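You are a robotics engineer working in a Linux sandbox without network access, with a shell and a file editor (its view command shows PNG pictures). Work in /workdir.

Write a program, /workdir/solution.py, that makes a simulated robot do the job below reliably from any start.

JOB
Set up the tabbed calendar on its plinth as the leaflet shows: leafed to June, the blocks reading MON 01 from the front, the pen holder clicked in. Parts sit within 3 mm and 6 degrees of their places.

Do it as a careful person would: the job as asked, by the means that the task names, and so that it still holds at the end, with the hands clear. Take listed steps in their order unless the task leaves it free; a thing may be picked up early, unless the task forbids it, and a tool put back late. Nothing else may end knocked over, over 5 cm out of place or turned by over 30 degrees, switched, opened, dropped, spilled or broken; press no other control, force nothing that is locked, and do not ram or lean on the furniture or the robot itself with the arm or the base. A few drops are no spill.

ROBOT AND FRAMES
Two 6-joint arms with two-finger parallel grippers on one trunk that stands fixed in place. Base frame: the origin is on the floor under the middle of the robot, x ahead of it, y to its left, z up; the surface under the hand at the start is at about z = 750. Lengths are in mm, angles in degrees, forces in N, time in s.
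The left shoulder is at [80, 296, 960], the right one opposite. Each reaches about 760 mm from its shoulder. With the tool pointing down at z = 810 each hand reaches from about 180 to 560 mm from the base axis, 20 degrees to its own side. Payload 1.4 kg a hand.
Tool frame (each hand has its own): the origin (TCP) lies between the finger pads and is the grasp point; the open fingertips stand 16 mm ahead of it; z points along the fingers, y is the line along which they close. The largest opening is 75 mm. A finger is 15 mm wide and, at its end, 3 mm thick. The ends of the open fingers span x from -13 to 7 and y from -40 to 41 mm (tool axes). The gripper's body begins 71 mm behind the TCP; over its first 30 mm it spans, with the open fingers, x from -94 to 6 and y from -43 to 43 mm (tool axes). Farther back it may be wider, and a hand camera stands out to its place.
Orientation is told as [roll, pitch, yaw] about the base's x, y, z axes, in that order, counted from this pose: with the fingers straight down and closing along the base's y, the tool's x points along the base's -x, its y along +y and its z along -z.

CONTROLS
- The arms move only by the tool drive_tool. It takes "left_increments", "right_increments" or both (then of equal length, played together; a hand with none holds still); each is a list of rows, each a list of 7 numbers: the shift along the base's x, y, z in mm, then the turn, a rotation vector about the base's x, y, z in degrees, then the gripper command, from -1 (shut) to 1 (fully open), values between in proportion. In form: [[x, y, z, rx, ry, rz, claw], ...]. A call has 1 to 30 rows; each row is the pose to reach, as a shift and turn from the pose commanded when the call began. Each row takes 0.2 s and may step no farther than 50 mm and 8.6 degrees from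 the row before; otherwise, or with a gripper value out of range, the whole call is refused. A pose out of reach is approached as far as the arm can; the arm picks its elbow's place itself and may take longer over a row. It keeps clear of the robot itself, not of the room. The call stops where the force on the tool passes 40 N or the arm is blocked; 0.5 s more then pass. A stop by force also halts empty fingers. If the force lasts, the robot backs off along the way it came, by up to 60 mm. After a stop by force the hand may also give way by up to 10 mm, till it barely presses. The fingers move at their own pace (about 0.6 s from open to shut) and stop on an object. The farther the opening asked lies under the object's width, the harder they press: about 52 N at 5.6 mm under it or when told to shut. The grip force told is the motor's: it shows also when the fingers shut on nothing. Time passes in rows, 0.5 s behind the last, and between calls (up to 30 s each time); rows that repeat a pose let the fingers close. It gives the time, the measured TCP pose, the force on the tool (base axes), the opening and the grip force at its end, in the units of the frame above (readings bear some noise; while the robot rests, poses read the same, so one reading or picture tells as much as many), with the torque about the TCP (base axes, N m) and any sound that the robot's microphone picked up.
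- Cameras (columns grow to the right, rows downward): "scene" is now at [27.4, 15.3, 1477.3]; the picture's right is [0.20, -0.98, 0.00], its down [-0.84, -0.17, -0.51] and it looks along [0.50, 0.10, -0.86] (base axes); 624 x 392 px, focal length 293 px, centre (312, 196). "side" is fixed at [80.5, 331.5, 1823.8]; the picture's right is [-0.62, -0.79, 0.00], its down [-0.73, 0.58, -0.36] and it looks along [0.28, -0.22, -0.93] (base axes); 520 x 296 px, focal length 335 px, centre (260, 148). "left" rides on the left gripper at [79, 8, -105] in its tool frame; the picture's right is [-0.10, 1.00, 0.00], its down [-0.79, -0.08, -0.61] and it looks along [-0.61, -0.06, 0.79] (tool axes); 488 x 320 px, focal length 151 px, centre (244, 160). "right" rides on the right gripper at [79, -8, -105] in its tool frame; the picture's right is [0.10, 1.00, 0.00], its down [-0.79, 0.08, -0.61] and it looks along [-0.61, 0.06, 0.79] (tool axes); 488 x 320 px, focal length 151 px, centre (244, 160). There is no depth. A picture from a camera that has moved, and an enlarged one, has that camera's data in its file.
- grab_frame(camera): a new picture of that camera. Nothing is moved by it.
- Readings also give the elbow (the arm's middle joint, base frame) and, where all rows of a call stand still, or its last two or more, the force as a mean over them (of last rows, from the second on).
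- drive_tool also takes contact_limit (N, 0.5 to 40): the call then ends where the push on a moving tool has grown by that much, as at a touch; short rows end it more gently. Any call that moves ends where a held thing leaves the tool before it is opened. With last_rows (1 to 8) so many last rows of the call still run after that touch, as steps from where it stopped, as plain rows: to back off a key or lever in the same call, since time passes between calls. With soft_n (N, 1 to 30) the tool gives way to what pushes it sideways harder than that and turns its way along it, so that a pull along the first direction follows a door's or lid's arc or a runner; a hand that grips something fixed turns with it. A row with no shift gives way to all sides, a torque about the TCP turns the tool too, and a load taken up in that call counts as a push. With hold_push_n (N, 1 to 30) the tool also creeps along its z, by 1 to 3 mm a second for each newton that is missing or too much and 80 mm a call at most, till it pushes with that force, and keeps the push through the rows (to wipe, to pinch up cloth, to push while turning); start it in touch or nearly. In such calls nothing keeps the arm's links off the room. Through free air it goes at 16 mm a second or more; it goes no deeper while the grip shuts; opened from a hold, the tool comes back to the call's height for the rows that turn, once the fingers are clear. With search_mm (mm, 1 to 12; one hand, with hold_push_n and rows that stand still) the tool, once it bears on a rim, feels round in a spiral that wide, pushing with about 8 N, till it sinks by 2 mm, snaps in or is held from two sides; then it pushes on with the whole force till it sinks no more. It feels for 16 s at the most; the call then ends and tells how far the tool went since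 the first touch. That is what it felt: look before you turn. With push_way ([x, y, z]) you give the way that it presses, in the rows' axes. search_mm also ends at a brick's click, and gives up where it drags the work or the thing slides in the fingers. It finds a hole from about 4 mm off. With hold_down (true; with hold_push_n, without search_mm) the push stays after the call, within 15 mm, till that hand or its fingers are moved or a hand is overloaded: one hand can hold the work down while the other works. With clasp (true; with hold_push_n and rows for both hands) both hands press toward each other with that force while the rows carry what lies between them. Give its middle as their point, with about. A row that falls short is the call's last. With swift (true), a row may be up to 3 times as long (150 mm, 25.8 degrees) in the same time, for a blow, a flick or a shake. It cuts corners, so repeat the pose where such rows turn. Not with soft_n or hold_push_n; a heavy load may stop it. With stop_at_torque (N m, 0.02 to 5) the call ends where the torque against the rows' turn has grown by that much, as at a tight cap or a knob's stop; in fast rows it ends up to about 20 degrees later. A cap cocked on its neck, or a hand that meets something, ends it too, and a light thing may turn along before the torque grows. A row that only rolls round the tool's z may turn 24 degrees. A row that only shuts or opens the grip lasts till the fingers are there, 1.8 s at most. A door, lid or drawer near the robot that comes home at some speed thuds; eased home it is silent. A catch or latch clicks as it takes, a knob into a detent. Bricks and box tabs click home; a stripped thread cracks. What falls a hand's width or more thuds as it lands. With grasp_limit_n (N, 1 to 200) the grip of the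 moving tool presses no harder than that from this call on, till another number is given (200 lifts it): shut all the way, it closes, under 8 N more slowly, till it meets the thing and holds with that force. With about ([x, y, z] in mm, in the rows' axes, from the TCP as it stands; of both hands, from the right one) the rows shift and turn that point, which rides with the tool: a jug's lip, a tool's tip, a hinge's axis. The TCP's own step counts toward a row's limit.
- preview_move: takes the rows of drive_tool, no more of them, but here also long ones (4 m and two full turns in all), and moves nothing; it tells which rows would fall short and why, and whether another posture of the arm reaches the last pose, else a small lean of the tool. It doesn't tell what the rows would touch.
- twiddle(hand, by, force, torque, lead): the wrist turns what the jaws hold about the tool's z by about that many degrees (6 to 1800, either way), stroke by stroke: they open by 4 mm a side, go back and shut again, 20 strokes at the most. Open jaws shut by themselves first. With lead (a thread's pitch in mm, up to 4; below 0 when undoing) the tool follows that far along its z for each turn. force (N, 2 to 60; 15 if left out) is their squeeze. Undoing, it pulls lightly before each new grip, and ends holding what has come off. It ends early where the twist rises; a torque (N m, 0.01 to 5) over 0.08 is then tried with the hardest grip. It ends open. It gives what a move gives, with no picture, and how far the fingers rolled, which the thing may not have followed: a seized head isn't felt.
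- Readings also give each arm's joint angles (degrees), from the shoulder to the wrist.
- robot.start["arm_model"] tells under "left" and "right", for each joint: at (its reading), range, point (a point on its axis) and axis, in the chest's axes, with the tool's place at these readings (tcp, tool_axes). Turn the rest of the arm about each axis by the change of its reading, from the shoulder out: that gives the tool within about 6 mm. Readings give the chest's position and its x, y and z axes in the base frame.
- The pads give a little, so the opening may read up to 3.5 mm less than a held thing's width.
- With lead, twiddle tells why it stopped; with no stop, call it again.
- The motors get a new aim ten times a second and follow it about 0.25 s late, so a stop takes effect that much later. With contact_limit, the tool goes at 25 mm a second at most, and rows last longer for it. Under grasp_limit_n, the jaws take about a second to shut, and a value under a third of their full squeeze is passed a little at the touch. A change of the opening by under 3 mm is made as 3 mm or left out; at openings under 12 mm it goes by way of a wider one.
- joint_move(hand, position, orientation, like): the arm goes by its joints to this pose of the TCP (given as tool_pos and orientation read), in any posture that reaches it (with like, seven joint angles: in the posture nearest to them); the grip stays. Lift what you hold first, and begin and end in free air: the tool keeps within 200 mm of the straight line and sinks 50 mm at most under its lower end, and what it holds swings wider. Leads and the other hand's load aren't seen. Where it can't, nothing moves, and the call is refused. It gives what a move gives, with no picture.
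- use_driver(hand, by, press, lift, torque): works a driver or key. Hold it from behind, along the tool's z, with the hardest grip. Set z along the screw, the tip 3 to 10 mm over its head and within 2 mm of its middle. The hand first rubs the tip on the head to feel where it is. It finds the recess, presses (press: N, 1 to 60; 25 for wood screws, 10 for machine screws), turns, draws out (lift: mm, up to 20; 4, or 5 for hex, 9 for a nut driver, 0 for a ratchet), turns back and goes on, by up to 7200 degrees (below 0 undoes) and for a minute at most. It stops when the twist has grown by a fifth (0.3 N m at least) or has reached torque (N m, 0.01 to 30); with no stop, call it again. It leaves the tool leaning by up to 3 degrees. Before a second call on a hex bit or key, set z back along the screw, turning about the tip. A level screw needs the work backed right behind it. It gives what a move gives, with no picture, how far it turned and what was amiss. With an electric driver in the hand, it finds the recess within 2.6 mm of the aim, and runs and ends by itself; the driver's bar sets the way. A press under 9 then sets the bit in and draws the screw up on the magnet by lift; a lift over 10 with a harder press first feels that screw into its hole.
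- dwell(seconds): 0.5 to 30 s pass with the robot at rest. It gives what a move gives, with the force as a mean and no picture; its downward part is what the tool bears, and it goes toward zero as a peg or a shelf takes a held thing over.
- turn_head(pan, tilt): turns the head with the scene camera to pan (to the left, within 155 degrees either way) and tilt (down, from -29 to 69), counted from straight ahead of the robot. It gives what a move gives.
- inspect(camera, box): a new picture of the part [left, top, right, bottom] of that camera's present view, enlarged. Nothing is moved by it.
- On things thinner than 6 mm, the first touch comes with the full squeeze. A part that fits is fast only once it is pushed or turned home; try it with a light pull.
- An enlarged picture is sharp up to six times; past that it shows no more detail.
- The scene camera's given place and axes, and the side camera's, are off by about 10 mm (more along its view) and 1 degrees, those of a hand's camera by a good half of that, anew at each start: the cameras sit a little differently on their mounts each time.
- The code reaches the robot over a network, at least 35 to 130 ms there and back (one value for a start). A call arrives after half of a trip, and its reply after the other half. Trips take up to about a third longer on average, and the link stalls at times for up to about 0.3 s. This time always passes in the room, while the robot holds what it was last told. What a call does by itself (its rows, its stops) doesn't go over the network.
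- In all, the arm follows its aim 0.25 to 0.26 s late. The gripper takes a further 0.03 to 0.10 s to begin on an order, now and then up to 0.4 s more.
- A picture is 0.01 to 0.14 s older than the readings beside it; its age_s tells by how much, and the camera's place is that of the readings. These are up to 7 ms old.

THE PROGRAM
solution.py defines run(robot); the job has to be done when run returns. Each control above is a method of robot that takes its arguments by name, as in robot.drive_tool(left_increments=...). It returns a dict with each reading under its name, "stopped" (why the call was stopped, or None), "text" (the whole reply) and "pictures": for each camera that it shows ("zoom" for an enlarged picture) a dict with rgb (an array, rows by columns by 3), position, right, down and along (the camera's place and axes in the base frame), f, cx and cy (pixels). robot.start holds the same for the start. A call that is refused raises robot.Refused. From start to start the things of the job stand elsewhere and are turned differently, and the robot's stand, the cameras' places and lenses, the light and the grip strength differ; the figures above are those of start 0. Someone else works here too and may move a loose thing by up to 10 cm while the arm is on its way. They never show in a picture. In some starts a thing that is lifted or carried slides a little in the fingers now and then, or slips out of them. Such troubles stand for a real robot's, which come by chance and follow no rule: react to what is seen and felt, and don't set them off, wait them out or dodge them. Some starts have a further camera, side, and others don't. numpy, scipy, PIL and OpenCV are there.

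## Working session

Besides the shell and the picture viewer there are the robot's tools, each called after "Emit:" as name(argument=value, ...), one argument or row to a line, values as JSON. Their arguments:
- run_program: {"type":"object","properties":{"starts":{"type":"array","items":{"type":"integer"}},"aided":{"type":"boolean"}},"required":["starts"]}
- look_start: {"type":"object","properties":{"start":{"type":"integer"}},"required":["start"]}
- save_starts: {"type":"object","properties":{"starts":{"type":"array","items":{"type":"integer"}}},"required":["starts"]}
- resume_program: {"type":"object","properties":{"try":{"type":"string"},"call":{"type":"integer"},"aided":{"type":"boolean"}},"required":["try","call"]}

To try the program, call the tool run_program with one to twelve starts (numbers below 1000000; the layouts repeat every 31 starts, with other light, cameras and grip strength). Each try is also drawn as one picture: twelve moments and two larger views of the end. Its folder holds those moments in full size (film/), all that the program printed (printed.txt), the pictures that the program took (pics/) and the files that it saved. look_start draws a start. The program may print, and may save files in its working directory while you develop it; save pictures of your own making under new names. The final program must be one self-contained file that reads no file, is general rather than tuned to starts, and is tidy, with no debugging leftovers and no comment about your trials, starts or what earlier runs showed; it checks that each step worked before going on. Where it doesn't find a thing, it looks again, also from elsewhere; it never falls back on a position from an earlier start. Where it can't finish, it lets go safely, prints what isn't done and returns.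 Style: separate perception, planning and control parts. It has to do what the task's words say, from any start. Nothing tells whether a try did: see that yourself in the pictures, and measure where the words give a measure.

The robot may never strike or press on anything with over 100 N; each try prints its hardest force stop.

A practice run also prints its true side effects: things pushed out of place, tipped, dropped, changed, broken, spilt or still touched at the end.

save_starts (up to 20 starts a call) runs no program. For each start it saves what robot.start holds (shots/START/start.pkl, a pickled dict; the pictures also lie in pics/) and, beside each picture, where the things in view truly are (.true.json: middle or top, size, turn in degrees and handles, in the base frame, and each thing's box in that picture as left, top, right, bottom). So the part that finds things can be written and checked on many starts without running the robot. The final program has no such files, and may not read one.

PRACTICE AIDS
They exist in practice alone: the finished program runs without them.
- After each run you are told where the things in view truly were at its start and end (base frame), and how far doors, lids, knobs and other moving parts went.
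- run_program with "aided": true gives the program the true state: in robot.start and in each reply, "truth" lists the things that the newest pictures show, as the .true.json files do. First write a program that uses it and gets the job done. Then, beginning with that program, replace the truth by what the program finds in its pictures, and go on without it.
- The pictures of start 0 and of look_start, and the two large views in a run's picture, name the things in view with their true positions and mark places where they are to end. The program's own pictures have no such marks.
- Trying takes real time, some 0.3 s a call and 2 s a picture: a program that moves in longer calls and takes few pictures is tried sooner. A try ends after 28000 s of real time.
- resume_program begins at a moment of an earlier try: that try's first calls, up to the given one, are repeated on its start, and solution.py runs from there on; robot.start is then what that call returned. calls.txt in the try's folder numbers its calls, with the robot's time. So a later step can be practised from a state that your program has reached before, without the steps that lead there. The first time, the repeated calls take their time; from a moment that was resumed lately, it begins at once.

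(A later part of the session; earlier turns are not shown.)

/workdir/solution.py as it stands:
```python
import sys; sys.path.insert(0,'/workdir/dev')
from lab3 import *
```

```bash
cd /workdir; cat src/plans.py src/cell.py
```

```text
from room import *
# ======================================================================
# Planning: where things stand, and how the hands take and move them
# ======================================================================


class Layout(Room):
    """The poses of the things on the desk, kept together with the room that they take up."""

    def __init__(self):
        super().__init__()
        self.poses, self.bases = {}, {}

    def __getitem__(self, name):
        return self.poses[name]

    def note(self, name, frame):
        """Notes a thing's pose; what stands on it moves along."""
        riders = {each: frame @ inverse(self[name]) @ self[each] for each, base in self.bases.items() if base == name}
        self.poses[name] = frame
        self.put(name, frame, *SHAPES[name])
        if name in SEATS:
            self.bases[name] = self.base_under(frame)
        elif name == "calendar" and tilt_of(frame) > 45:
            self.bases[name] = "plinth"
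            self.add(name, frame @ BACK_BOARD, BACK_BOARD_BOX)
        elif name == "calendar":
            self.bases[name] = "pad"
            self.put("riser", frame, *SHAPES["riser"])
        for each, moved in riders.items():
            self.note(each, moved)

    def note_taken(self, name):
        self.remove(name)
        self.bases.pop(name, None)

    def base_under(self, frame):
        for base in {"plinth", "rack"} & self.poses.keys():
            if (np.abs(place_of(inverse(self[base]) @ frame)) < SHAPES[base][0][1] - 5)[:2].all():
                return base
        return "pad"

    def on_plinth(self, name):
        """A thing's pose in the plinth's frame."""
        return inverse(self["plinth"]) @ self[name]

    def corners(self, *names):
        """The corners of each box of these things."""
        return [transform(frame, box_corners(-half, half)) for name in names for frame, half in self.groups.get(name, ())]

    def seat(self, name):
        return self["plinth"] @ SEATS[name]

    def note_pad(self, frame):
        """Also closes the desk round the pad: the leaflet behind it, and the odds and ends beside it."""
        self.poses["pad"] = frame
        self.put("desk", frame, ([-1500, -900, -700], [1500, 900, 0]))
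        self.put("surroundings", frame, ([-1500, 205, 0], [1500, 900, 40]), ([500, -170, 0], [1500, 900, 45]),
                 ([-900, -70, 0], [-650, 900, 325]))
        self.put("leaflet", frame @ offset(0, 175, -5) @ pose(rx(-25)), ([-220, 0, 0], [270, 200, 340]))


def balls_of(name, grip, spacing=20):
    """A thing as balls in the tool frame, when the tool has this pose in the thing's frame."""
    return moved_balls(inverse(grip), np.concatenate([surface_balls(*box, spacing) for box in SHAPES[name]]))


def tent_balls(grip):
    """The same for the calendar with its back board swung out."""
    return np.r_[balls_of("calendar", grip), moved_balls(inverse(grip) @ BACK_BOARD, surface_balls(*BACK_BOARD_BOX, 20))]


def tip_at(rotation, place):
    return pose(rotation, place - rotation @ FINGERTIP)


FOOT_OPENING = 58.0
FOOT_POSTURES = [(slant, dip) for dip in (30, 35, 39, 43) for slant in (32, 24)]


def foot_grip(slant, dip=0.0):
    """The left hand on the calendar's lower edge, coming so many degrees from its left and from above."""
    return tip_at(rz(25 - slant) @ rx(-dip) @ rz(-25) @ axes_from(Y, -Z), np.array([-80, FOOT + 19, -4.4]))


def foot_approach(slant, dip):
    """From the front, till the lower finger is under the edge that overhangs the riser; then up."""
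    under = shifted(foot_grip(slant, dip), [0, 6 - 0.4 * dip, -23.5]) @ offset(y=-FOOT_OPENING / 2)
    return [shifted(under, way * rz(-slant) @ Y + up * Z) for way, up in ((-45, 60), (-28, 0), (0, 0), (15, 60), (15, 145))]


def ring_grip(x=10.0, y=-2.0, z=-1.0, slant=50.0, lean=35.0):
    """The right hand on the calendar's rings, coming from the right; x, y and z place its fingertips."""
    return tip_at(rx(lean) @ rz(-slant) @ axes_from(-Y, Z), np.array([x, y, z]))


RING_LOOKS = (ring_grip(20, -50, -3, 15, 85) @ offset(z=-150), ring_grip(125, -60, 85))
RING_APPROACH = (ring_grip(50, 35, 60), ring_grip(30, 40, 20), ring_grip(10, 25))


def handover_poses():
    """Poses of the calendar in which the left hand may offer it."""
    for roll, height, y, x, yaw in itertools.product((20, 35), (960, 1000), (50, 0, 100), (460, 420, 380), (-130, -140, -120)):
        yield pose(rz(yaw) @ ry(roll), [x, y, height]) @ offset(y=85)


def leaf_pose(month, posture, angle, beside=0.0):
    """The shut fingers behind a month's tab, in the standing calendar's frame, with its leaf at this angle."""
    side = 1 - 2 * (month % 2)
    yaw, pitch = (np.interp(angle, (5, 80), ends) for ends in zip(posture, (30, 15)))
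    rotation = STANDING[:3, :3].T @ axes_from(rz(-side * yaw) @ ry(-side * pitch) @ X * -side, side * Z)
    touch = [np.interp(angle, (0, 50, 90, 166), values)
             for values in ((4.5, 4.5, -22, -23), (0, 5 * side, 5 * side, 0), (-4, -4, -2, -2))]
    tab = rx(-angle) @ [side * (TAB_END - 1 + beside), tab_corners(month)[:, 1].mean(), 2]
    return pose(rotation, tab - rotation @ touch)


def leaf_stroke(month, posture):
    """The hand's poses for turning one leaf: ready, beside the tab, behind it, over the top and away."""
    behind = np.degrees(10 / tab_corners(month)[:, 1].mean())
    steps = [(22, 45), (behind, 28), *((angle, 0) for angle in np.r_[behind, 4:198:8]), (180, 45)]
    return [leaf_pose(month, posture, *step) for step in steps]


LEAF_POSTURES = [(yaw, pitch) for pitch in (22, 29, 36) for yaw in (35, 45, 25, 15)]


def nudge_touches(way):
    """Poses of the shut fingers, in the standing calendar's frame, that touch it for a push along way."""
    spot = transform(STANDING, [-way[0] * HALF_WIDTH, -122, -1] if way[0] else [0, -150, FRONT_FACE])
    for pitch, yaw, side in itertools.product((25, 35, 45, 55), (0, 15, -15, 30, -30), [-way[0]] if way[0] else (1, -1)):
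        sine, cosine = np.sin(np.radians(pitch)), np.cos(np.radians(pitch))
        rotation = axes_from(cosine * rz(yaw) @ way - sine * Z, side * Z)
        yield inverse(STANDING) @ tip_at(rotation, spot - 3 * sine * way)


def nudge_stroke(touch, way, shift):
    """The hand's poses, in the plinth's axes turned along with the calendar: ready, before the touch, and pushing."""
    along = STANDING[:3, :3].T @ np.array([way, Z]).T
    return [shifted(touch, along @ step) for step in ((-55, 40), (-8, 0), (shift, 0))]


def rib_grip(way, lean):
    """A fingertip in each of the plinth's grooves."""
    depth = RECESS_DEPTH - 8 * np.sin(np.radians(abs(lean)))
    return tip_at(ry(lean) @ rz(way) @ TOOL_DOWN, GROOVES.mean(0) * Y - depth * Z)


RIB_GRIPS = [rib_grip(way, lean) for lean in (0, 9, -9, 16, -16) for way in (0, 180)]


def plinth_ways(layout):
    """Ways to turn the plinth toward the robot, as lists of its poses; the fuller turns come first.

    It is turned where it stands if there is room, else drawn from under the calendar and turned in the air.
    """
    start, pad = layout["plinth"], layout["pad"]
    body = balls_of("plinth", np.eye(4))
    askew = abs(wrap(yaw_of(start) - yaw_of(pad)))

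    def free(frames):
        return all(min(layout.gaps(moved_balls(frame, body), ("plinth", "desk")).values()) > 6 for frame in frames)

    def raised(frame):
        """Up, and toward the robot where nothing stands in the way."""
        rises = ([shifted(frame, share * (62 * Z - back * pad[:3, 1])) for share in (0.1, 0.4, 0.7, 1)] for back in (35, 15, 0))
        return next(filter(free, rises), [None])[-1]

    slides = (shifted(start, right * pad[:3, 0]) for right in range(0, 70, 10))
    slid = next((frame for frame in slides if raised(frame) is not None), None)
    rise = None if slid is None else [shifted(start, 6 * Z), shifted(slid, 6 * Z), raised(slid)]
    for short, y, x, sign in itertools.product((0, 5, 20, 45, 80), (25, 5, -15, -40), (37, 15, 60), (1, -1)):
        end = pad @ pose(rz(sign * short), [x, y, PLINTH_TOP - PAD_TOP])
        if short < askew - 4 and free([end]):
            low = [shifted(nudged(start, share * difference(end, start)), 6 * Z) for share in np.linspace(0, 1, 7)]
            if free(low[1:]):
                yield [*low, end]
            angle, above = wrap(yaw_of(end) - yaw_of(start)), raised(end)
            for whole in (angle, angle - 360 * np.sign(angle)) if rise and above is not None else ():
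                turning = [pose(rz(yaw_of(start) + part), transform(pad, [35, min(y - 25, -15), 80])) for part in np.linspace(0, whole, 9)]
                yield [*rise, *turning, above, shifted(end, 6 * Z), end]


def plan_plinth_turn(layout, arms):
    """The arm, its grip and the plinth's poses on the way, or None."""
    def suits(arm, grip, frames):
        return arm.merit([frame @ grip for frame in frames], FULL_OPENING, ("plinth",), spare=3, gap=5) >= 1

    start = layout["plinth"]
    holds = [(arm, grip) for grip in RIB_GRIPS for arm in arms if suits(arm, grip, [start, shifted(start, 25 * Z)])]
    return next(((arm, grip, way) for way in plinth_ways(layout) for arm, grip in holds if suits(arm, grip, way[::-1])), None)


# Leafing draws the calendar to the left and to the front, so it is set down a little to the right and behind.
SETTING = offset(1.8, 0.8) @ STANDING
CALENDAR_FEET = np.array([[x, FOOT, -3] for x in (-70, 70)] + [transform(BACK_BOARD, [0, FOOT - HINGE[1], -3])])
CALENDAR_WAIST = np.array([[x, FOOT / 2, 0] for x in (-50, 50)])


def setting_error(calendar, points):
    """How far (mm) these points of the calendar are from where it is to be set, given its pose in the plinth's frame."""
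    return float(np.linalg.norm(transform(calendar, points) - transform(SETTING, points), axis=1).max())


def calendar_miss(calendar):
    """The shift that takes the calendar's middle to its place, given its pose in the plinth's frame."""
    return (transform(STANDING, CALENDAR_WAIST) - transform(calendar, CALENDAR_WAIST)).mean(0) * [1, 1, 0]


def in_grooves(calendar):
    return bool((np.abs(transform(calendar, CALENDAR_FEET) - transform(STANDING, CALENDAR_FEET)) < [7, 6, 2.6]).all())


LOW_THINGS = ("desk", "plinth", "rack", *BLOCK_SIZES)
BLOCK_GRIPS = [tip_at(axes_from(z, y), 1.5 * z) for axis in np.eye(3) for y in (axis, -axis)
               for z in turn(np.outer(range(0, 360, 15), y)) @ np.roll(axis, 1)]
BLOCK_TWISTS = [pose(rx(lean) @ rz(yaw), abs(lean) / 2.5 * Z) for lean in (0, 15, -15) for yaw in (0, 14, -14, 28, -28)]
LEAVING_SPARE = 6.0


def hover_for(name):
    return 70.0 if name == "pen" else 45.0


def opening_for(name, grip, spare=0.0):
    width = np.abs(grip[:3, 1]) @ BLOCK_SIZES[name] if name in BLOCK_SIZES else 2 * SHAPES[name][-1][1][0]
    return min(float(width) + spare, FULL_OPENING)


def grip_merit(pilot, name, frame, grip, spare):
    """As Pilot.merit, for taking or leaving a small part in this pose; an upright hand counts for more."""
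    goal = frame @ grip
    tilt = angle_between(goal[:3, 2], -Z)
    if tilt > 52 or abs(goal[2, 1]) > 0.45:
        return -9.0
    opening = opening_for(name, grip, spare)
    merit = pilot.merit([goal, shifted(goal, hover_for(name) * Z)], opening, (name, *LOW_THINGS), spare=22, gap=18)
    if merit > 0:
        merit = min(merit, pilot.clearance(pilot.hand.joints_for(goal), opening, (name,)) / 4)
    return merit * (1 - tilt / 200)


class Move:
    """How a small part is taken and where it goes.

    grip is the hand's pose in the part's frame, once the part is turned by twist where it stands:
    a round part is only thought so, a block is turned by the closing fingers. The part ends at the
    pose end in the frame of base, which is the plinth or the pad.
    """

    def __init__(self, name, arm, grip, twist, base, end):
        self.name, self.arm, self.grip, self.twist, self.base, self.end = name, arm, grip, twist, base, end


def twisted(frame, twist):
    return shifted(twist @ pose(frame), place_of(frame))


def taking_spare(name, twist=np.eye(4)):
    return 16 + 0.4 * length(rotvec_of(twist)) if name in BLOCK_SIZES else 24


def resting_poses(layout, name):
    """Poses in which a block may be put down on the pad for a new grip, the upright ones first."""
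    spots = transform(layout["pad"], [[x, y, 15] for x in range(-350, 400, 40) for y in range(-110, 60, 40)])
    free = [spot for spot in spots if min(layout.gaps(np.array([[*spot, 62]]), (name, "desk")).values()) > 0]
    free.sort(key=lambda spot: length(spot - place_of(layout[name])) + 0.5 * abs(spot[0] - 400))
    for lying in [np.eye(3), rx(90), rx(-90)] + ([] if name == "weekday" else [ry(90), ry(-90)]):
        for spot, yaw in itertools.product(free[:7:3], range(0, 360, 30)):
            yield pose(rz(yaw) @ lying, spot)


def plan_block_move(layout, arms, name):
    """A block's next move: into its pocket, or onto the pad where no one grip does for both ends."""
    def usable(frame, holds, spare):
        merits = {(arm, k): grip_merit(arm, name, frame, BLOCK_GRIPS[k], spare) for arm, k in holds}
        return {hold: merit for hold, merit in merits.items() if merit > least}

    def shared(first, second):
        return max(first.keys() & second.keys(), key=lambda hold: min(first[hold], second[hold]), default=None)

    every = list(itertools.product(arms, range(len(BLOCK_GRIPS))))
    for least, twist in itertools.product((0.35, 0.0), BLOCK_TWISTS):
        start = usable(twisted(layout[name], twist), every, taking_spare(name, twist))
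        end = start and usable(layout.seat(name), every, LEAVING_SPARE)
        if end and (hold := shared(start, end)):
            return Move(name, hold[0], BLOCK_GRIPS[hold[1]], twist, "plinth", SEATS[name])
        for stop in resting_poses(layout, name) if end else ():
            hold = shared(start, usable(stop, start, taking_spare(name)))
            if hold and (tilt_of(layout[name]) - tilt_of(stop) > 45 or usable(stop, end, taking_spare(name))):
                return Move(name, hold[0], BLOCK_GRIPS[hold[1]], twist, "pad", inverse(layout["pad"]) @ stop)
    return None


def plan_rod_move(layout, arms, name):
    """The move of the holder or the pen into its seat."""
    def best_twist(arm, frame, grip):
        twists = [pose(turn(angle * frame[:3, 2])) for angle in range(0, 360, 15)]
        merits = [grip_merit(arm, name, twisted(frame, twist), grip, taking_spare(name)) for twist in twists]
        return max(merits), twists[np.argmax(merits)]

    options = []
    for tilt, arm in itertools.product((-15, 0, -22, -30, -37, -45, 15, 30, 45), arms):
        rotation = ry(tilt) @ TOOL_DOWN
        grip = pose(rotation, {"holder": 38, "pen": 92}[name] * Z - rotation @ [-4, 0, 4])
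        (first, twist), (second, last) = (best_twist(arm, frame, grip) for frame in (layout[name], layout.seat(name)))
        options.append((min(first, second), Move(name, arm, grip, twist, "plinth", twisted(SEATS[name], last))))
    merit, move = max(options, key=lambda each: min(each[0], 0.55))
    return move if merit > 0 else None


def sits_in_seat(name, frame):
    """Whether a part, given in the plinth's frame, is where it belongs. The pen leans as it will."""
    turned = length(rotvec_of(frame)) if name in BLOCK_SIZES else tilt_of(frame)
    return length(place_of(frame) - place_of(SEATS[name])) < (3.5 if name == "pen" else 2.6) and turned < (7 if name == "pen" else 4.5)
from plans import *
# ======================================================================
# Control: the robot at its desk
# ======================================================================


class Trouble(Exception):
    """A step did not work."""


def need(condition, what):
    if not condition:
        raise Trouble(what)


class Arm(Pilot):
    """A hand with its camera and its planner."""

    def __init__(self, link, name, room):
        hand = Hand(link, name)
        super().__init__(hand, HandCamera(hand), room)
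        self.name, self.side = name, 1 if name == "left" else -1
        self.rest = pose(TOOL_DOWN, [250, self.side * 490, 1010])
        self.calibrated, self.width = False, 0.0

    def park(self):
        """Takes the hand out of the head's view; what it carries keeps its attitude."""
        if len(self.load):
            places = itertools.product((400, 340, 460), self.side * np.array([420, 340, 260]), (1020, 980))
            return self.go(self.best(pose(self.hand.pose, place) for place in places), pace=0.6)
        return self.parked or self.go(self.rest)

    @property
    def parked(self):
        return length(difference(self.rest, self.hand.pose)) < 25

    def sight(self, model, guess, least, slack=0.0, hidden=()):
        """As Camera.sight, for a part that may have moved by slack (mm)."""
        doubt = self.hand.doubt_at(place_of(guess)) + slack * np.array([1, 1, 0.3, 0.1, 0.1, 0.4])
        return self.camera.sight(model, guess, doubt, least, hidden)

    def close_in(self, grip, before, within=1.0):
        """Comes to rest exactly on the pose before a grip, then goes straight on to the grip."""
        hand = self.hand
        need(hand.glide(before, pace=0.6), f"the {self.name} hand was held up")
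        hand.settle(before, within=np.multiply(within, FINE), tries=4)
        need(hand.glide(grip, pace=0.3), f"the {self.name} hand was held up")
        hand.settle(grip, within=np.multiply(1.5 * within, FINE), tries=2)

    def holds(self, width, leeway=2.5):
        return abs(self.hand.opening - width) < leeway

    def carry(self, balls):
        self.load, self.width = balls, self.hand.opening

    @property
    def carries(self):
        """Whether what the hand took is still between its fingers."""
        return len(self.load) > 0 and self.holds(self.width)

    def back_off(self):
        """Frees a hand that carries nothing from whatever it touches."""
        hand = self.hand
        if not self.carries and not self.parked:
            self.let_go(hand.opening + 14 if hand.claw == -1 and hand.opening > 1.5 else hand.opening)
        self.load = self.load if self.carries else self.load[:0]

    def put_down(self, spots):
        """Lets go of the load just over the spot where it can be brought lowest."""
        for height, spot in itertools.product(range(10, 260, 10), spots):
            goal = pose(self.hand.pose, spot + height * Z)
            if self.merit([goal], spare=1, gap=1) > 0 and self.go(goal, pace=0.5):
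                return self.let_go(self.hand.opening + 25)

    def let_go(self, opening, back=50.0):
        self.hand.relax()
        self.hand.open_to(opening)
        self.load = self.load[:0]
        self.hand.glide(self.hand.pose @ offset(z=-back), pace=0.5)

    def telling_pose(self, target, chance):
        """Of some free poses that show the target, the one that tells most about the joints' offsets."""
        options = []
        for _ in range(60):
            yaw, pitch, roll = chance.uniform([-15, 10, -85], [85, 55, 85]) * [-self.side, -1, 1]
            goal = self.camera.aimed(rz(yaw) @ ry(pitch) @ rz(roll) @ TOOL_DOWN, target, chance.uniform(260, 320))
            if self.merit([goal], spare=14, gap=55) >= 1:
                spread = self.hand.spread_at(self.hand.joints_for(goal), place_of(goal))
                travel = np.abs(self.hand.joints_for(goal) - self.hand.joints).max()
                options.append((np.linalg.slogdet(spread)[1] - travel / 250, goal))
        return max(options, key=lambda option: option[0])[1] if options else None

    def calibrate(self, plinth, hidden=()):
        """Learns the camera's mount and the joints' offsets by looking at the plinth from several sides."""
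        chance = np.random.default_rng(1)
        self.hand.forget_offsets()
        measured, looks = self.camera.measure_mount(), 0
        for _ in range(10):
            goal = self.telling_pose(place_of(plinth), chance)
            if goal is not None and self.go(goal):
                measured = measured or self.camera.measure_mount()
                seen = self.sight(EDGES["plinth"], plinth, 0.65, hidden=hidden)
                if measured and seen is not None:
                    self.hand.learn_offsets(seen, plinth)
                    looks += 1
            if looks == 5:
                break
        need(looks >= 3, f"the {self.name} hand could not see the plinth")
```

```bash
cd /workdir; cat src/survey.py; cat dev/lab3.py
```

```text
from cell import *
# ======================================================================
# Perception: finding the things on the desk
# ======================================================================
HEAD_TURNS = ((4, 56), (22, 52), (-14, 52))
DESK_REGION = box_corners([-490, -215, 0], [520, 235, 0])
STANDING_HEIGHTS = {"plinth": PLINTH_TOP, "calendar": 795.0, "rack": PAD_TOP, **dict.fromkeys(BLOCK_SIZES, PAD_TOP + 15)}


def desk_white(view):
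    """The colour of the bare desk, which is the lightest large thing in view."""
    points = Patch.GRID[::2, ::2] + PAD_TOP * Z
    colours = view.colours(points)[view.shows(view.project(points))]
    low, high = np.percentile(colours.sum(1), (80, 96))
    return np.median(colours[(colours.sum(1) >= low) & (colours.sum(1) <= high)], 0)


def pad_white(view, pad):
    """The same colour, reckoned from that of the pad; None if too little of the pad shows."""
    points = transform(pad, [[x, y, 0] for x in range(-410, 420, 20) for y in range(-140, 150, 20)])
    logs = np.log(view.colours(points)[view.shows(view.project(points))] + 1)
    if len(logs) < 20:
        return None
    commonest = logs[(cdist(logs, logs) < 0.15).sum(1).argmax()]
    red, blue, brightness = PATCHES["pad"].tone
    return np.exp(commonest - [red, 0, blue] + (red + blue) / 3 - brightness)


class Survey:
    """Keeps the layout up to date from what the cameras show."""

    def __init__(self, head, layout):
        self.head, self.layout = head, layout
        self.front, self.tabs, self.month = None, None, 0

    # ---- the desk as a whole ----

    def level_head(self, seen, height):
        """Corrects the head's pose from a thing that lies level at this height. Gives that thing's pose."""
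        eye = place_of(self.head.pose)
        tilt = turned_about(np.eye(4), turn(np.degrees(np.cross(seen[:3, 2], Z))), eye)
        sight = place_of(tilt @ seen) - eye
        correction = shifted(tilt, sight * ((height - eye[2]) / sight[2] - 1))
        self.head.pose = correction @ self.head.pose
        return correction @ seen

    def find_pad(self):
        """Turns the head to the desk pad and levels the head's pose on it. Tells whether it was found."""
        for pan, tilt in HEAD_TURNS:
            view = self.head.turn(pan, tilt)
            for spot in PATCHES["pad"].spots(view, PAD_TOP, desk_white(view), 2):
                spot = spot if spot[0, 1] > 0 else spot @ pose(rz(180))
                for guess in sweep_poses(view, PAD_EDGES, spot, 50, range(-12, 13, 3))[:3]:
                    fit = locate(view, PAD_EDGES, guess, (15, 15, 15, 1.2, 1.2, 1.5), 0.55)
                    pad = self.head.sight(PAD_EDGES, fit.frame, (5, 5, 5, 1, 1, 1), 0.45) if fit.support > 0.5 else None
                    if pad is not None:
                        self.layout.note_pad(self.level_head(pad, PAD_TOP))
                        return True
        return False

    def blockers(self, name, camera, point=None):
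        """The corners of the things that may hide one at this point, or anywhere on the desk, from a camera."""
        bases = {self.layout.bases.get(name), "riser" if name == "calendar" else None}
        others = {"calendar", "riser", "rack", *SEATS} - {name} - bases
        eye = place_of(camera.pose)
        return [corners for corners in self.layout.corners(*others) if point is None or name in ("plinth", "rack")
                or length(corners.mean(0) - eye) < length(point - eye)]

    def view_of(self, camera, name, model, guess, doubt):
        return camera.look_for(model, guess, doubt, self.blockers(name, camera, place_of(guess)))

    def spots(self, camera, name):
        """Poses near which a thing may be, going by its colour."""
        pad, patch = self.layout["pad"], PATCHES[name]
        view = camera.look(transform(pad, DESK_REGION), 0)
        for corners in self.blockers(name, camera) + self.layout.corners("leaflet"):
            view.hide(corners, 0)
        white = pad_white(view, pad)

        def on_desk(points):
            local = transform(inverse(pad), points)[..., :2]
            return ((local > DESK_REGION[0, :2] + 25) & (local < DESK_REGION[-1, :2] - 25)).all(-1)

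        for spot in () if white is None else patch.spots(view, STANDING_HEIGHTS[name], white, 4, on_desk):
            if name in BLOCK_SIZES:
                spot = spot @ offset(*-patch.middle)
                raised = pose(spot, view.on_level(view.project(place_of(spot)), PLINTH_TOP + 13))
                spot = raised if self.layout.base_under(raised) == "plinth" else spot
            yield spot

    # ---- one thing near a guess ----

    def sight_large(self, camera, name, guess, rough):
        """The pose of the plinth, the lying calendar or the rack, or None. A rough guess is a spot of its colour."""
        doubt = camera.doubt_at(place_of(guess)) + [5, 5, 0, 0, 0, 3]
        guesses = [guess @ pose(rz(way)) @ offset(*-PATCHES[name].middle) for way in (0, 180)] if rough else [guess]
        for guess in sorted(guesses, key=lambda each: -each[:3, 0] @ self.layout["pad"][:3, 0]):
            view = self.view_of(camera, name, EDGES[name], guess, doubt + 6 * rough)
            guess = sweep_poses(view, EDGES[name], guess, 25, range(-12, 13, 3))[0] if rough else guess
            fit = locate(view, EDGES[name], guess, doubt, 0.55)
            if fit.support > 0.5 and fit.count > 16:
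                return fit.frame
        return None

    def sight_block(self, camera, name, guess, rough=False):
        """A block's pose, or None."""
        doubt = camera.doubt_at(place_of(guess)) + [2, 2, 0.3, 3, 3, 4]
        floor = PLINTH_TOP + 1.5 if self.layout.base_under(guess) == "plinth" else 0
        view = self.view_of(camera, name, EDGES[name], guess, doubt + 8 * rough)
        yaws = range(0, 180 if name == "weekday" else 90, 10)
        for guess in sweep_poses(view, EDGES[name], guess, 16, yaws)[:2] if rough else [guess]:
            fit, reading = locate_block(view, name, guess, doubt, floor)
            if fit.count > 12 and fit.support > (0.55 if reading > 0.2 else 0.7 + 0.1 * rough):
                return fit.frame
        return None

    def sight_rod(self, camera, name, base, frame):
        """The pose of the holder or the pen in the rack or on the plinth, which has this pose; or None."""
        guess = frame @ (RACK_PLACES if base == "rack" else SEATS)[name]
        doubt = (1, 1, 1, 2, 2, 0.1) if base == "rack" else (0.7, 0.7, 4, 2.5, 2.5, 0.1)
        model = EDGES[name].above(guess, guess[2, 3] + SUNK_LENGTHS[name, base])
        return camera.sight(model, guess, doubt, 0.45)

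    # ---- one thing, wherever it is ----

    def find(self, name, camera):
        """Looks for a thing where it was, then all over the desk. Tells whether it was found."""
        if name in RACK_PLACES:
            return self.find_rod(name, camera)
        sight = self.sight_block if name in BLOCK_SIZES else self.sight_large
        known = [(self.layout[name], False)] if name in self.layout.poses else []
        for guess, rough in itertools.chain(known, zip(self.spots(camera, name), itertools.repeat(True))):
            frame = sight(camera, name, guess, rough)
            if frame is not None:
                self.layout.note(name, frame)
                return True
        return False

    def find_rod(self, name, camera):
        for base in sorted(("rack", "plinth"), key=lambda each: each != self.layout.bases.get(name, "rack")):
            frame = self.sight_rod(camera, name, base, self.layout[base]) if self.find(base, camera) else None
            if frame is not None:
                self.layout.note(name, frame)
                return True
        return False

    def sight_part(self, camera, name):
        """A small part's pose as a hand sees it from near by, or None."""
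        if name in BLOCK_SIZES:
            return self.sight_block(camera, name, self.layout[name])
        base = self.layout.bases[name]
        guess = self.layout[base]
        frame = camera.sight(EDGES[base], guess, camera.doubt_at(place_of(guess)), 0.5, self.blockers(base, camera))
        return None if frame is None else self.sight_rod(camera, name, base, frame)

    def sight_plinth_past(self, camera, name, held, guess, doubt):
        """The plinth's pose as a hand sees it past the part that it holds in this pose, or None."""
        hidden = [transform(held, box_corners(*SHAPES[name][-1])), *self.blockers("plinth", camera)]
        return camera.sight(FINE_PLINTH_EDGES, guess, doubt, 0.5, hidden)

    # ---- the calendar ----

    def learn_print(self):
        """Takes down the print on the lying calendar, by which it is then known from any side."""
        view = self.head.look(transform(self.layout["calendar"], box_corners(*CALENDAR_BOX)), 12)
        frame = locate(view, EDGES["calendar"], self.layout["calendar"], (4, 4, 2, 1, 1, 2), 0.55).frame
        self.front = printed_calendar(view, frame, 0)
        self.tabs, self.month = self.front.prints[:12], 0

    def watch_calendar(self, camera, calendar):
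        """The pose of the carried calendar in the plinth's frame as a hand sees the two, or None."""
        plinth = self.layout["plinth"]
        view = camera.look(np.r_[transform(plinth, PLINTH_CORNERS), transform(calendar, TENT_CORNERS)], 14)
        front = locate(view, self.front, calendar, (8, 8, 8, 2, 2, 2), 0.6)
        view.hide(transform(front.frame, TENT_CORNERS))
        base = locate(view, EDGES["plinth"], plinth, camera.doubt_at(place_of(plinth)))
        return inverse(base.frame) @ front.frame if front.support > 0.5 and base.support > 0.55 else None

    def inspect_calendar(self):
        """Measures the standing calendar and its plinth, and reads the month off the first tab in front.

        Tells whether both were seen.
        """
        plinth, calendar = self.layout["plinth"], self.layout["calendar"]
        view = self.head.look(np.r_[transform(plinth, PLINTH_CORNERS), transform(calendar, TENT_CORNERS)], 10)
        model = calendar_edges(JUNE)
        model.prints = self.tabs[JUNE:]
        front = locate(view, model, calendar, (6, 6, 2, 2, 2, 3)).frame
        in_front = [month for month in range(12) if tab_shows(view, self.tabs, front, month)]
        if len(in_front) <= 3:
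            return False
        if in_front[0] != self.month:
            self.month, self.front = in_front[0], printed_calendar(view, front, in_front[0])
        for corners in [transform(front, TENT_CORNERS), *self.layout.corners(*SEATS)]:
            view.hide(corners)
        base = locate(view, EDGES["plinth"], plinth, (5, 5, 0.3, 0.1, 0.1, 2))
        if base.support > 0.5:
            self.layout.note("plinth", base.frame)
            self.layout.note("calendar", front)
        return base.support > 0.5
import sys; sys.path.insert(0,'/workdir/src'); sys.path.insert(0,'/workdir/dev')
import pickle,os,time,traceback
import job as _job,cell as _cell,eyes as _eyes,vision as _vision,arms as _arms
from job import *
np.set_printoptions(precision=1,suppress=True,linewidth=200)
LOG=open('log.txt','a') if '/runs/' in os.getcwd() else sys.stdout
def log(*a,**k): print(*a,file=LOG,flush=True,**k)
def truth(link,name,k=0):
    t=[t for t in link.readings.get('truth',[]) if t['name']==name]
    return t[k] if len(t)>k else None
def tr(link,*names):
    for t in link.readings.get('truth',[]):
        if any(n in t['name'] for n in names): log('   T',t['name'],t['centre'],t.get('yaw',''),t.get('tilt',''),t.get('now',''))
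def draw(view,pairs,scale=1.5):
    im=cv2.resize(view.rgb.astype(np.uint8)[:,:,::-1],None,fx=scale,fy=scale,interpolation=cv2.INTER_CUBIC)
    for model,T in pairs:
        _,px,_,_=edge_pieces(view,model,T)
        for a,b in px: cv2.line(im,tuple(((a*scale-.5)*16).astype(int)),tuple(((b*scale-.5)*16).astype(int)),(0,255,0),1,cv2.LINE_AA,4)
    return im
_n=[0]
def snap(view,*pairs,tag='',**more):
    _n[0]+=1;cv2.imwrite(f'dbg_{_n[0]:03d}_{tag}.png',draw(view,pairs))
    pickle.dump(dict(rgb=view.rgb.astype(np.uint8),f=view.focal,cx=view.centre[0],cy=view.centre[1],camera=view.camera,free=view.free,**more),open(f'view_{_n[0]:03d}.pkl','wb'))
def load_view(path):
    d=pickle.load(open(path,'rb'));v=View(d,d['camera']);v.free=d['free'];return v,d
_locate=_vision.locate
def traced(view,model,guess,doubt,*a,**k):
    fit=_locate(view,model,guess,doubt,*a,**k);f=sys._getframe(1);who=f.f_code.co_name
    while who in('sight','locate_block'): f=f.f_back;who=f.f_code.co_name
    if 'name' in f.f_locals: who+='_'+str(f.f_locals['name'])
    snap(view,(model,fit.frame),tag=who,guess=guess,frame=fit.frame,doubt=doubt)
    log(f' [{_n[0]}]',who,round(fit.support,2),fit.count,difference(fit.frame,guess),'sp',fit.spread[:3]);return fit
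if '/runs/' in os.getcwd():
    for m in list(sys.modules.values()):
        if getattr(m,'locate',None) is _locate: m.locate=traced
    _send=Hand.send
    def send(s,aims,**o):
        r=_send(s,aims,**o)
        if s.halted: log('  HALT',s.name,s.halted,s.link.readings.get(s.halted,''),s.joints)
        return r
    Hand.send=send
def save(j,name):
    r=j.link.robot;j.link.robot=None;j.link.readings.pop('pictures',None);pickle.dump(j,open(name+'.pkl','wb'));j.link.robot=r
def load(robot,path):
    j=pickle.load(open(path,'rb'));j.link.robot=robot;j.link.readings.update(robot.start);return j
if '/runs/' in os.getcwd():
    TRACE=open('trace.txt','a');_call=Link.call
    def call(s,control,**a):
        r=_call(s,control,**a)
        if control not in('inspect','grab_frame'):
            h='left' if 'left_increments' in a else 'right';R=s.readings;f=sys._getframe(1);names=[]
            while f and len(names)<6:
                if f.f_code.co_name not in('send','follow','run','<module>'): names.append(f.f_code.co_name)
                if f.f_code.co_name=='run': break
                f=f.f_back
            print(s.robot._n-1,R['clock'],h[0],len(a.get(h+'_increments',[])),'/'.join(names[:3][::-1]),R[h+'_tool_pos'],R[h+'_orientation'],'w',R[h+'_gripper_width'],R[h+'_grip_force'],'F',R[h+'_force'],r.get('stopped') or '',r.get('heard',''),*[f'{k}:{r[k]}' for k in r if k not in s.robot.start and k not in('stopped','text','pictures','truth','heard') and 'allow' not in k and 'mean' not in k],file=TRACE,flush=True)
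        return r
    Link.call=call
    _settle=Hand.settle
    def settle(s,goal,point=None,*a,**k):
        r=_settle(s,goal,point,*a,**k);c=offset(*(FINGERTIP if point is None else point));print('   settled',r,difference(goal@c,s.pose@c),file=TRACE,flush=True);return r
    Hand.settle=settle
if '/runs/' in os.getcwd():
    JL=open('joints.txt','a');_send2=Hand.send
    def send2(s,aims,**o):
        q0=s.joints;r=_send2(s,aims,**o);q=s.joints;a=s.chain.solve(s.aim,q)[0];b=s.chain.solve(aims[-2],q)[0] if len(aims)>1 else q0
        print(s.link.robot._n-1,int(s.name=='left'),len(aims),int(r),round(s.opening,1),*np.r_[q0,q,a,b,s.leads.ravel()].round(3),file=JL,flush=True);return r
    Hand.send=send2

TRUE={'tabbed calendar':(-17.6,11.3,82.8),'weekday block':place_of(SEATS['weekday']),'pen holder':place_of(SEATS['holder'])+[0,0,28],'desk pen':place_of(SEATS['pen'])+[0,0,67]}
def true_state(j):
    T=j.link.readings.get('truth',[]);p=[t for t in T if t['name']=='calendar plinth'];out=[]
    if not p: return ''
    P=pose(rz(p[0]['yaw']),np.array(p[0]['centre'])+[0,0,9])
    for t in T:
        if t['name'] in TRUE or t['name']=='date cube':
            c=transform(inverse(P),t['centre']);d=min((c-g for g in([TRUE[t['name']]] if t['name'] in TRUE else[place_of(SEATS[k]) for k in('white','red')])),key=length)
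            if length(d)<40: out.append(f"{t['name'].split()[-1][:4]}{d} {wrap(t['yaw']-p[0]['yaw']):.0f}/{t.get('tilt',0):.0f}")
    return ' '.join(out)
if '/runs/' in os.getcwd():
    _ach=Job.achieve;_k=[0]
    def nm(f): return f.__name__ if hasattr(f,'__name__') else f.func.__name__+'_'+f.args[0]
    def ach(j,is_done,attempt,tries):
        def w(f,check):
            def g():
                try: r=f()
                except Trouble as e:
                    log('## TROUBLE',nm(f),e,'call',j.link.robot._n-1,'t',j.link.readings['clock'],[round(a.hand.opening,1) for a in j.arms])
                    for a in j.arms:
                        if not a.parked: snap(a.camera.look(),tag='trouble_'+a.name)
                    snap(j.survey.head.look(),tag='trouble_head',truth=j.link.readings.get('truth'));raise
                k=f.args[0] if hasattr(f,'args') else 'calendar' if 'plinth'==j.layout.bases.get('calendar') else None
                m=difference(j.layout.on_plinth(k),SEATS.get(k,STANDING)) if check and k else ''
                if check and k=='calendar': m=f"{-calendar_miss(j.layout.on_plinth(k))} m{j.survey.month}"
                log('##',nm(f),r,m,'call',j.link.robot._n-1,'t',j.link.readings['clock'],true_state(j) if check else '')
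                if check and not getattr(j.link.robot,'mock',0): _k[0]+=1;save(j,f'state_{j.link.robot._n-1}')
                return r
            return g
        return _ach(j,w(is_done,1),w(attempt,0),tries)
    Job.achieve=ach
def resume(robot,path):
    j=load(robot,path);undone=j.do();j.withdraw();print(undone);return j
```

```bash
cd /workdir; cat src/job.py
```

```text
from survey import *
# ======================================================================
# Control: the job, step by step
# ======================================================================
RIB_WIDTH, BOARDS_WIDTH, RINGS_WIDTH = 70.6, 4.0, 11.4
LOOKOUTS = [[330, 130, 260], [250, -60, 260], [0, -90, 300], [-280, -40, 280]]
TITLES = {"plinth": "plinth", "calendar": "calendar", "rack": "pen rack", "weekday": "weekday block",
          "white": "white cube", "red": "red cube", "holder": "pen holder", "pen": "desk pen"}


class Job:
    def __init__(self, robot):
        self.link, self.layout = Link(robot), Layout()
        self.survey = Survey(Camera(self.link, "scene"), self.layout)
        self.left, self.right = self.arms = [Arm(self.link, name, self.layout) for name in ("left", "right")]
        self.left.other, self.right.other = self.right, self.left
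        self.grip, self.move, self.clicked = None, None, False
        self.slack = {}

    # ---- looking round ----

    def park(self):
        for arm in self.arms:
            arm.park()

    def cameras(self):
        """The head; then the hands, as they hover over one part of the desk after another."""
        yield self.survey.head
        pad = self.layout["pad"]
        for eye in transform(pad, LOOKOUTS):
            target = np.r_[eye[:2] + 30 * pad[:2, 1], PAD_TOP]
            for arm in sorted(self.arms, key=lambda each: -each.side * eye[1]):
                if arm.calibrated and not arm.carries and arm.go(arm.viewpoint(target, [eye - back * X for back in (0, 40, 80)])):
                    yield arm.camera
                    arm.park()
                    break

    def find(self, name):
        need(any(self.survey.find(name, camera) for camera in self.cameras()), f"the {TITLES[name]} is nowhere to be seen")
        return self.layout[name]

    def get_ready(self):
        """Finds the things, and calibrates both hands on the plinth."""
        need(self.survey.find_pad(), "the desk pad is nowhere to be seen")
        plinth = self.find("plinth")
        for name in ("calendar", "rack", "holder", "pen", *BLOCK_SIZES):
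            self.survey.find(name, self.survey.head)
        for arm in self.arms:
            arm.calibrate(plinth, self.layout.corners("calendar"))
            arm.park()
        self.left.calibrated = self.right.calibrated = length(difference(self.find("plinth"), plinth)) < 3

    def is_ready(self):
        return all(arm.calibrated for arm in self.arms)

    # ---- the plinth ----

    def plinth_faces_front(self):
        return abs(wrap(yaw_of(self.find("plinth")) - yaw_of(self.layout["pad"]))) <= 8

    def turn_plinth(self):
        plan = plan_plinth_turn(self.layout, self.arms)
        need(plan is not None, "there is no room to turn the plinth")
        arm, grip, way = plan
        hand, plinth = arm.hand, self.layout["plinth"]
        hand.open_to(FULL_OPENING)
        homeward = unit((hand.chain.points[0] - place_of(plinth)) * [1, 1, 0])
        above = [shifted(plinth @ grip, 60 * Z + back * homeward) for back in (0, 20, 40, 60)]
        need(arm.go(arm.best(above, spare=15)), "the plinth is out of reach")
        seen = arm.sight(EDGES["plinth"], plinth, 0.6, hidden=self.layout.corners("calendar"))
        need(seen is not None, "the plinth is not where it was")
        arm.close_in(shifted(seen @ grip, 2 * Z), shifted(seen @ grip, 12 * Z))
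        hand.lean(-10 * Z, rows=3)
        for force in (10, 200):
            hand.open_to(0, grasp_limit_n=force)
        need(arm.holds(RIB_WIDTH), "the fingers missed the plinth's grooves")
        way = [frame @ grip for frame in way]
        for goals, pace in ((way[:1], 0.3), (way[1:2], 0.3), (way[2:3], 0.3), (way[3:-2], 0.7), (way[-2:-1], 0.4)):
            hand.glide(*goals, pace=pace)
            need(arm.holds(RIB_WIDTH), "the plinth slipped from the fingers")
            hand.settle(goals[-1], within=np.full(6, 2.5), tries=3)
        hand.glide(way[-1], pace=0.1, learn=False)
        hand.lean(-10 * Z, rows=3)
        arm.let_go(FULL_OPENING, 70)
        self.layout.note("plinth", way[-1] @ inverse(grip))

    # ---- step 1: the calendar into the grooves ----

    def measure_calendar(self):
        """The standing calendar's pose in the plinth's frame."""
        if not self.survey.inspect_calendar():
            self.find("plinth")
            need(self.survey.inspect_calendar(), "the calendar is not to be seen on its plinth")
        return self.layout.on_plinth("calendar")

    def calendar_stands(self):
        return self.layout.bases.get("calendar") == "plinth" and in_grooves(self.measure_calendar())

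    def stand_calendar(self):
        """Goes on from wherever the calendar is: on the desk, in a hand, or askew on the plinth."""
        if self.layout.bases.get("calendar") == "plinth":
            self.take_by_rings(self.layout["calendar"], RING_LOOKS[1:])
            self.right.hand.glide(shifted(self.right.hand.pose, 12 * Z), pace=0.2)
            return self.set_in_grooves(12)
        plinth = self.find("plinth")
        if not self.right.carries:
            if not self.left.carries:
                self.lift_calendar()
            self.hand_over()
        need(self.right.go(shifted(plinth @ SETTING @ self.grip, 45 * Z), pace=0.5), "there is no way to the plinth")
        self.set_in_grooves(25)

    def lift_calendar(self):
        """Takes the lying calendar by its lower edge."""
        arm, hand, lying = self.left, self.left.hand, self.find("calendar")
        self.park()
        self.survey.learn_print()
        looks = [lying @ pose(rx(20) @ rz(yaw) @ TOOL_DOWN, [-30, -150, 150]) for yaw in (60, 90, 30)]
        need(arm.go(arm.best(looks)), "the calendar is out of reach")
        lying = arm.sight(self.survey.front, lying, 0.7, slack=10)
        need(lying is not None, "the calendar is not where it was")
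        posture = arm.best(FOOT_POSTURES, lambda each: [lying @ at for at in foot_approach(*each)],
                           opening=FOOT_OPENING, ignore=("calendar", "riser", "desk"), spare=8, gap=9)
        need(posture is not None, "the calendar's lower edge is out of reach")
        ready, before, grip, *lift = foot_approach(*posture)
        hand.open_to(FOOT_OPENING)
        need(arm.go(lying @ ready), "the calendar is out of reach")
        lying = arm.sight(self.survey.front, lying, 0.45)
        need(lying is not None, "the calendar is not where it was")
        arm.close_in(lying @ grip, lying @ before, within=2)
        hand.open_to(0, grasp_limit_n=200)
        hand.glide(*[lying @ at for at in lift], pace=0.4)
        need(arm.holds(BOARDS_WIDTH), "the left hand missed the calendar")
        self.grip = foot_grip(posture[0])
        self.layout.note_taken("calendar")
        arm.carry(balls_of("calendar", self.grip))

    def take_by_rings(self, calendar, looks):
        arm, hand = self.right, self.right.hand
        hand.open_to(50)
        for look, slack in zip(looks, (10, 4)):
            need(arm.go(calendar @ look), "the calendar's rings are out of reach")
            calendar = arm.sight(self.survey.front, calendar, 0.5, slack)
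            need(calendar is not None, "the right hand can't see the calendar")
        hand.glide(*[calendar @ at for at in RING_APPROACH[:-1]], pace=0.6)
        arm.close_in(calendar @ ring_grip(), calendar @ RING_APPROACH[-1])
        grip = inverse(calendar) @ hand.pose
        hand.open_to(0, grasp_limit_n=200)
        need(arm.holds(RINGS_WIDTH), "the right hand missed the calendar's rings")
        self.grip = grip
        self.layout.note_taken("calendar")
        arm.carry(tent_balls(grip))

    def hand_over(self):
        """Passes the calendar to the right hand. Once its lower edge is let go, its back board swings out."""
        left, right = self.arms
        offers = (each for each in handover_poses() if right.merit(
            [each @ at for at in (*RING_LOOKS, *RING_APPROACH, ring_grip())], 50, ("other arm",), spare=8) >= 1)
        offer = left.best(offers, lambda each: [each @ self.grip], spare=8)
        need(offer is not None and left.go(offer @ self.grip, pace=0.6), "there is no room to pass the calendar over")
        left.hand.settle(offer @ self.grip, within=np.full(6, 3.0), tries=2)
        need(left.carries, "the calendar slipped from the left hand")
        self.take_by_rings(left.hand.pose @ inverse(self.grip), RING_LOOKS)
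        left.let_go(40, 70)
        left.park()

    def set_in_grooves(self, height):
        """Lowers the calendar from this height while the left hand watches it, and lets it go."""
        left, right = self.arms
        hand, plinth = right.hand, self.layout["plinth"]
        left.hand.open_to(0)
        eyes = transform(plinth, [[-240, -170, 190], [-260, -150, 220], [-200, -200, 220]])
        need(left.go(left.viewpoint(transform(plinth, [-30, 10, 45]), eyes)), "the left hand can't get a view")
        for _ in range(8):
            goal = shifted(plinth @ SETTING @ self.grip, height * Z)
            hand.glide(goal, pace=0.2)
            hand.settle(goal, transform(inverse(self.grip), [0, FOOT, -40]), (0.8, 0.8, 1.5, 0.8, 0.5, 0.5), tries=5)
            need(right.carries, "the calendar slipped from the right hand")
            seen = self.survey.watch_calendar(left.camera, hand.pose @ inverse(self.grip))
            need(seen is not None, "the left hand can't see the calendar over the plinth")
            self.grip = inverse(plinth @ seen) @ hand.pose
            lowered = shifted(seen, -height * Z)
            if height == 3 and setting_error(lowered, CALENDAR_WAIST) < 1.6 and in_grooves(lowered):
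                break
            height = 3 if height <= 12 and setting_error(lowered, CALENDAR_FEET) < 3 else 12
        hand.glide(shifted(plinth @ SETTING @ self.grip, -1.5 * Z), pace=0.08, learn=False)
        right.let_go(34)
        self.layout.note("calendar", plinth @ SETTING)

    # ---- step 2: leafing ----

    def shows_june(self):
        self.measure_calendar()
        return self.survey.month == JUNE

    def turn_leaf(self):
        """Lifts the front leaf by its tab and lets it fall behind; the right hand takes the tabs on the right."""
        month, calendar = self.survey.month, self.layout["calendar"]
        need(month < JUNE, "the calendar is leafed past June")
        arm = self.left if month % 2 else self.right
        posture = arm.best(LEAF_POSTURES, lambda each: [calendar @ at for at in leaf_stroke(month, each)],
                           opening=0, ignore=("calendar",), spare=8, gap=9)
        need(posture is not None, "a tab is out of reach")
        ready, beside, behind, *over, away = leaf_stroke(month, posture)
        calendar = self.come_to_calendar(arm, ready)
        arm.close_in(calendar @ behind, calendar @ beside, within=1.5)
        arm.hand.glide(*[calendar @ at for at in over])
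        arm.hand.glide(calendar @ away)

    def come_to_calendar(self, arm, ready):
        """Takes the shut fingers to this pose in the calendar's frame. Gives the calendar's pose as seen from there."""
        arm.hand.open_to(0)
        need(arm.go(self.layout["calendar"] @ ready), "there is no way to the calendar")
        calendar = arm.sight(self.survey.front, self.layout["calendar"], 0.45)
        need(calendar is not None, f"the {arm.name} hand can't see the calendar")
        return calendar

    def calendar_is_centred(self):
        calendar = self.measure_calendar()
        return in_grooves(calendar) and length(calendar_miss(calendar)) < 2.0

    def nudge_calendar(self):
        """Pushes the calendar toward its place with a fingertip. What a push falls short by is added to the next."""
        calendar, miss = self.layout["calendar"], calendar_miss(self.layout.on_plinth("calendar"))
        way = max((X, -X, Y), key=lambda each: each @ miss)
        need(way @ miss > 0.8, "the calendar can't be pushed toward its place")
        shift = way @ miss + self.slack.get(tuple(way), -0.3)
        for arm in self.arms if way[0] > 0 else self.arms[::-1]:
            touch = arm.best(nudge_touches(way), lambda each: [calendar @ at for at in nudge_stroke(each, way, shift)],
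                             opening=0, ignore=("calendar",), spare=10, gap=5)
            if touch is not None:
                break
        need(touch is not None, "the calendar's edge is out of reach")
        ready, before, pushing = nudge_stroke(touch, way, shift)
        calendar = self.come_to_calendar(arm, ready)
        need(arm.hand.glide(calendar @ before, pace=0.5), f"the {arm.name} hand was held up")
        arm.hand.settle(calendar @ before)
        arm.hand.glide(calendar @ pushing, pace=0.06, learn=False)
        arm.hand.glide(calendar @ before, calendar @ ready, pace=0.5)
        self.park()
        self.slack[tuple(way)] = shift - way @ miss + 0.8 * way @ calendar_miss(self.measure_calendar())

    # ---- steps 3 to 5: the blocks, the holder and the pen ----

    def is_seated(self, name):
        self.find("plinth")
        if any(arm.carries for arm in self.arms):
            return False
        self.find(name)
        return sits_in_seat(name, self.layout.on_plinth(name)) and (name != "holder" or self.clicked)

    def seat(self, name):
        """Takes a small part, unless a hand has it already, and brings it to its seat or to a stop on the way."""
        if not any(arm.carries for arm in self.arms):
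            self.move = (plan_block_move if name in BLOCK_SIZES else plan_rod_move)(self.layout, self.arms[::-1], name)
            need(self.move is not None, f"the {TITLES[name]} is out of reach")
            self.move.arm.other.park()
            if not self.take(self.move):
                return self.move.arm.back_off()
        move, hand = self.move, self.move.arm.hand
        goal = self.bring(move, {"holder": 12, "pen": 44}.get(name, 7))
        hand.glide(shifted(goal, -1 * Z), pace=0.06, learn=False)
        if name == "holder":
            self.press_home(hand, goal)
        else:
            hand.lean(-3 * Z)
        self.leave(move)

    def take(self, move):
        """Picks a part up. Tells False, with the part's pose put right, if it lies otherwise than was thought."""
        arm, hand, name, grip = move.arm, move.arm.hand, move.name, move.grip
        guess, up = self.layout[name], hover_for(name) * Z
        hand.open_to(opening_for(name, grip, taking_spare(name, move.twist)))
        need(arm.go(shifted(twisted(guess, move.twist) @ grip, up)), f"there is no way to the {TITLES[name]}")
        seen = self.survey.sight_part(arm.camera, name)
        need(seen is not None, f"the {TITLES[name]} is not where it was")
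        if name in RACK_PLACES:
            seen = pose(axes_from(seen[:3, 2], guess[:3, 1]), place_of(seen))
        if (np.abs(difference(seen, guess)) > [15, 15, 10, 15, 15, 15]).any():
            self.layout.note(name, seen)
            return False
        goal = twisted(seen, move.twist) @ grip
        arm.close_in(goal, shifted(goal, 0.55 * up), within=1.5)
        hand.open_to(0, grasp_limit_n=200)
        hand.glide(shifted(goal, up), pace=0.3)
        need(arm.holds(opening_for(name, grip) - 1), f"the fingers missed the {TITLES[name]}")
        self.layout.note_taken(name)
        arm.carry(balls_of(name, grip, 10))
        seen = arm.camera.measure_grip(EDGES[name], grip)
        self.grip = grip if seen is None else seen
        return True

    def bring(self, move, height):
        """Brings the held part to rest this high over its place. Gives the hand's pose for that place."""
        arm, hand, name = move.arm, move.arm.hand, move.name
        base = self.layout[move.base]
        above = shifted(base @ move.end @ self.grip, hover_for(name) * Z)
        need(arm.go(above, pace=0.7), f"there is no way for the {TITLES[name]}")
        hand.settle(above, within=np.full(6, 2.0), tries=2)
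        need(arm.carries, f"the {TITLES[name]} slipped from the fingers")
        grip = arm.camera.measure_grip(EDGES[name], self.grip)
        need(grip is not None, f"the {TITLES[name]} is not to be seen in the hand")
        self.grip, foot = grip, place_of(inverse(grip))
        if move.base == "plinth":
            base = self.survey.sight_plinth_past(arm.camera, name, hand.pose @ inverse(grip), base, (4, 4, 1.5, 0.7, 0.7, 1.2))
            need(base is not None, "the plinth is not where it was")
            hand.glide(shifted(base @ move.end @ grip, (height + 4) * Z), pace=0.25)
            hand.settle(shifted(base @ move.end @ grip, (height + 4) * Z), foot, tries=4)
            nearer = self.survey.sight_plinth_past(arm.camera, name, hand.pose @ inverse(grip), base, (1, 1, 0.5, 0.3, 0.3, 0.4))
            base = base if nearer is None else nearer
        hand.glide(shifted(base @ move.end @ grip, height * Z), pace=0.25)
        hand.settle(shifted(base @ move.end @ grip, height * Z), foot)
        return base @ move.end @ grip

    def press_home(self, hand, goal):
        """Presses the holder down harder and harder till it clicks."""
        self.link.sounds = ""
        for force in range(4, 33, 4):
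            if "snap" in self.link.sounds or not hand.press(goal, -force * Z):
                break
        self.clicked = "snap" in self.link.sounds
        if not self.clicked and difference(hand.pose, goal)[2] > 6:
            hand.relax()
            hand.glide(shifted(goal, 30 * Z), pace=0.3)
            raise Trouble("the pen holder did not go into its hole")

    def leave(self, move):
        arm, hand = move.arm, move.arm.hand
        hand.relax()
        hand.open_to(opening_for(move.name, move.grip, LEAVING_SPARE if move.name in BLOCK_SIZES else 20))
        arm.load = arm.load[:0]
        hand.glide(shifted(hand.pose, hover_for(move.name) * Z), pace=0.3)
        self.layout.note(move.name, self.layout[move.base] @ move.end)

    # ---- the whole ----

    def achieve(self, is_done, attempt, tries):
        """Makes attempts till a look shows that the step is done. Tells whether it is."""
        for remaining in range(tries, -1, -1):
            try:
                self.park()
                if is_done():
                    return True
                if remaining:
                    attempt()
            except Trouble as trouble:
                print(f"Trouble: {trouble}.")
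                for arm in self.arms:
                    arm.back_off()
        return False

    def do(self):
        """Takes the steps in their order, then goes over them once more. Gives what is not done."""
        for arm in self.arms:
            arm.hand.swing(arm.rest)
        steps = {"finding the things": (self.is_ready, self.get_ready, 3),
                 "standing the calendar in the grooves": (self.calendar_stands, self.stand_calendar, 6),
                 "leafing to June": (self.shows_june, self.turn_leaf, 11),
                 "centring the calendar": (self.calendar_is_centred, self.nudge_calendar, 7),
                 **{f"seating the {TITLES[name]}": (partial(self.is_seated, name), partial(self.seat, name), 7) for name in SEATS}}
        titles = list(steps)
        for k, title in enumerate(titles):
            if k == 1:
                self.achieve(self.plinth_faces_front, self.turn_plinth, 4)
            if not self.achieve(*steps[title]) and (k < 3 or any(arm.carries for arm in self.arms)):
                return titles[k:]
        return [title for title in titles[2:] if not self.achieve(*steps[title][:2], 2)]

    def withdraw(self):
        """Puts down what the hands still carry, and takes them clear."""
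        for arm in self.arms:
            if arm.carries:
                arm.put_down(transform(self.layout["pad"], [[x, y, 0] for x in range(-300, 400, 50) for y in (-100, -40)]))
        self.park()


def run(robot):
    job = Job(robot)
    undone = job.do()
    job.withdraw()
    print("Not done: " + "; ".join(undone) + "." if undone else "The calendar is set up.")
```

```bash
cd /workdir; sed -i 's/< SHAPES\[base\]\[0\]\[1\] - 5)/< np.subtract(SHAPES[base][0][1], 5))/' src/plans.py; time ./py dev/mock.py 0 2>&1 | tail -60
```

```text
The calendar is set up.
mock 0 clock 375.2 calls 276 cpu 21
real	0m21.771s
user	0m21.372s
sys	0m0.219s
```

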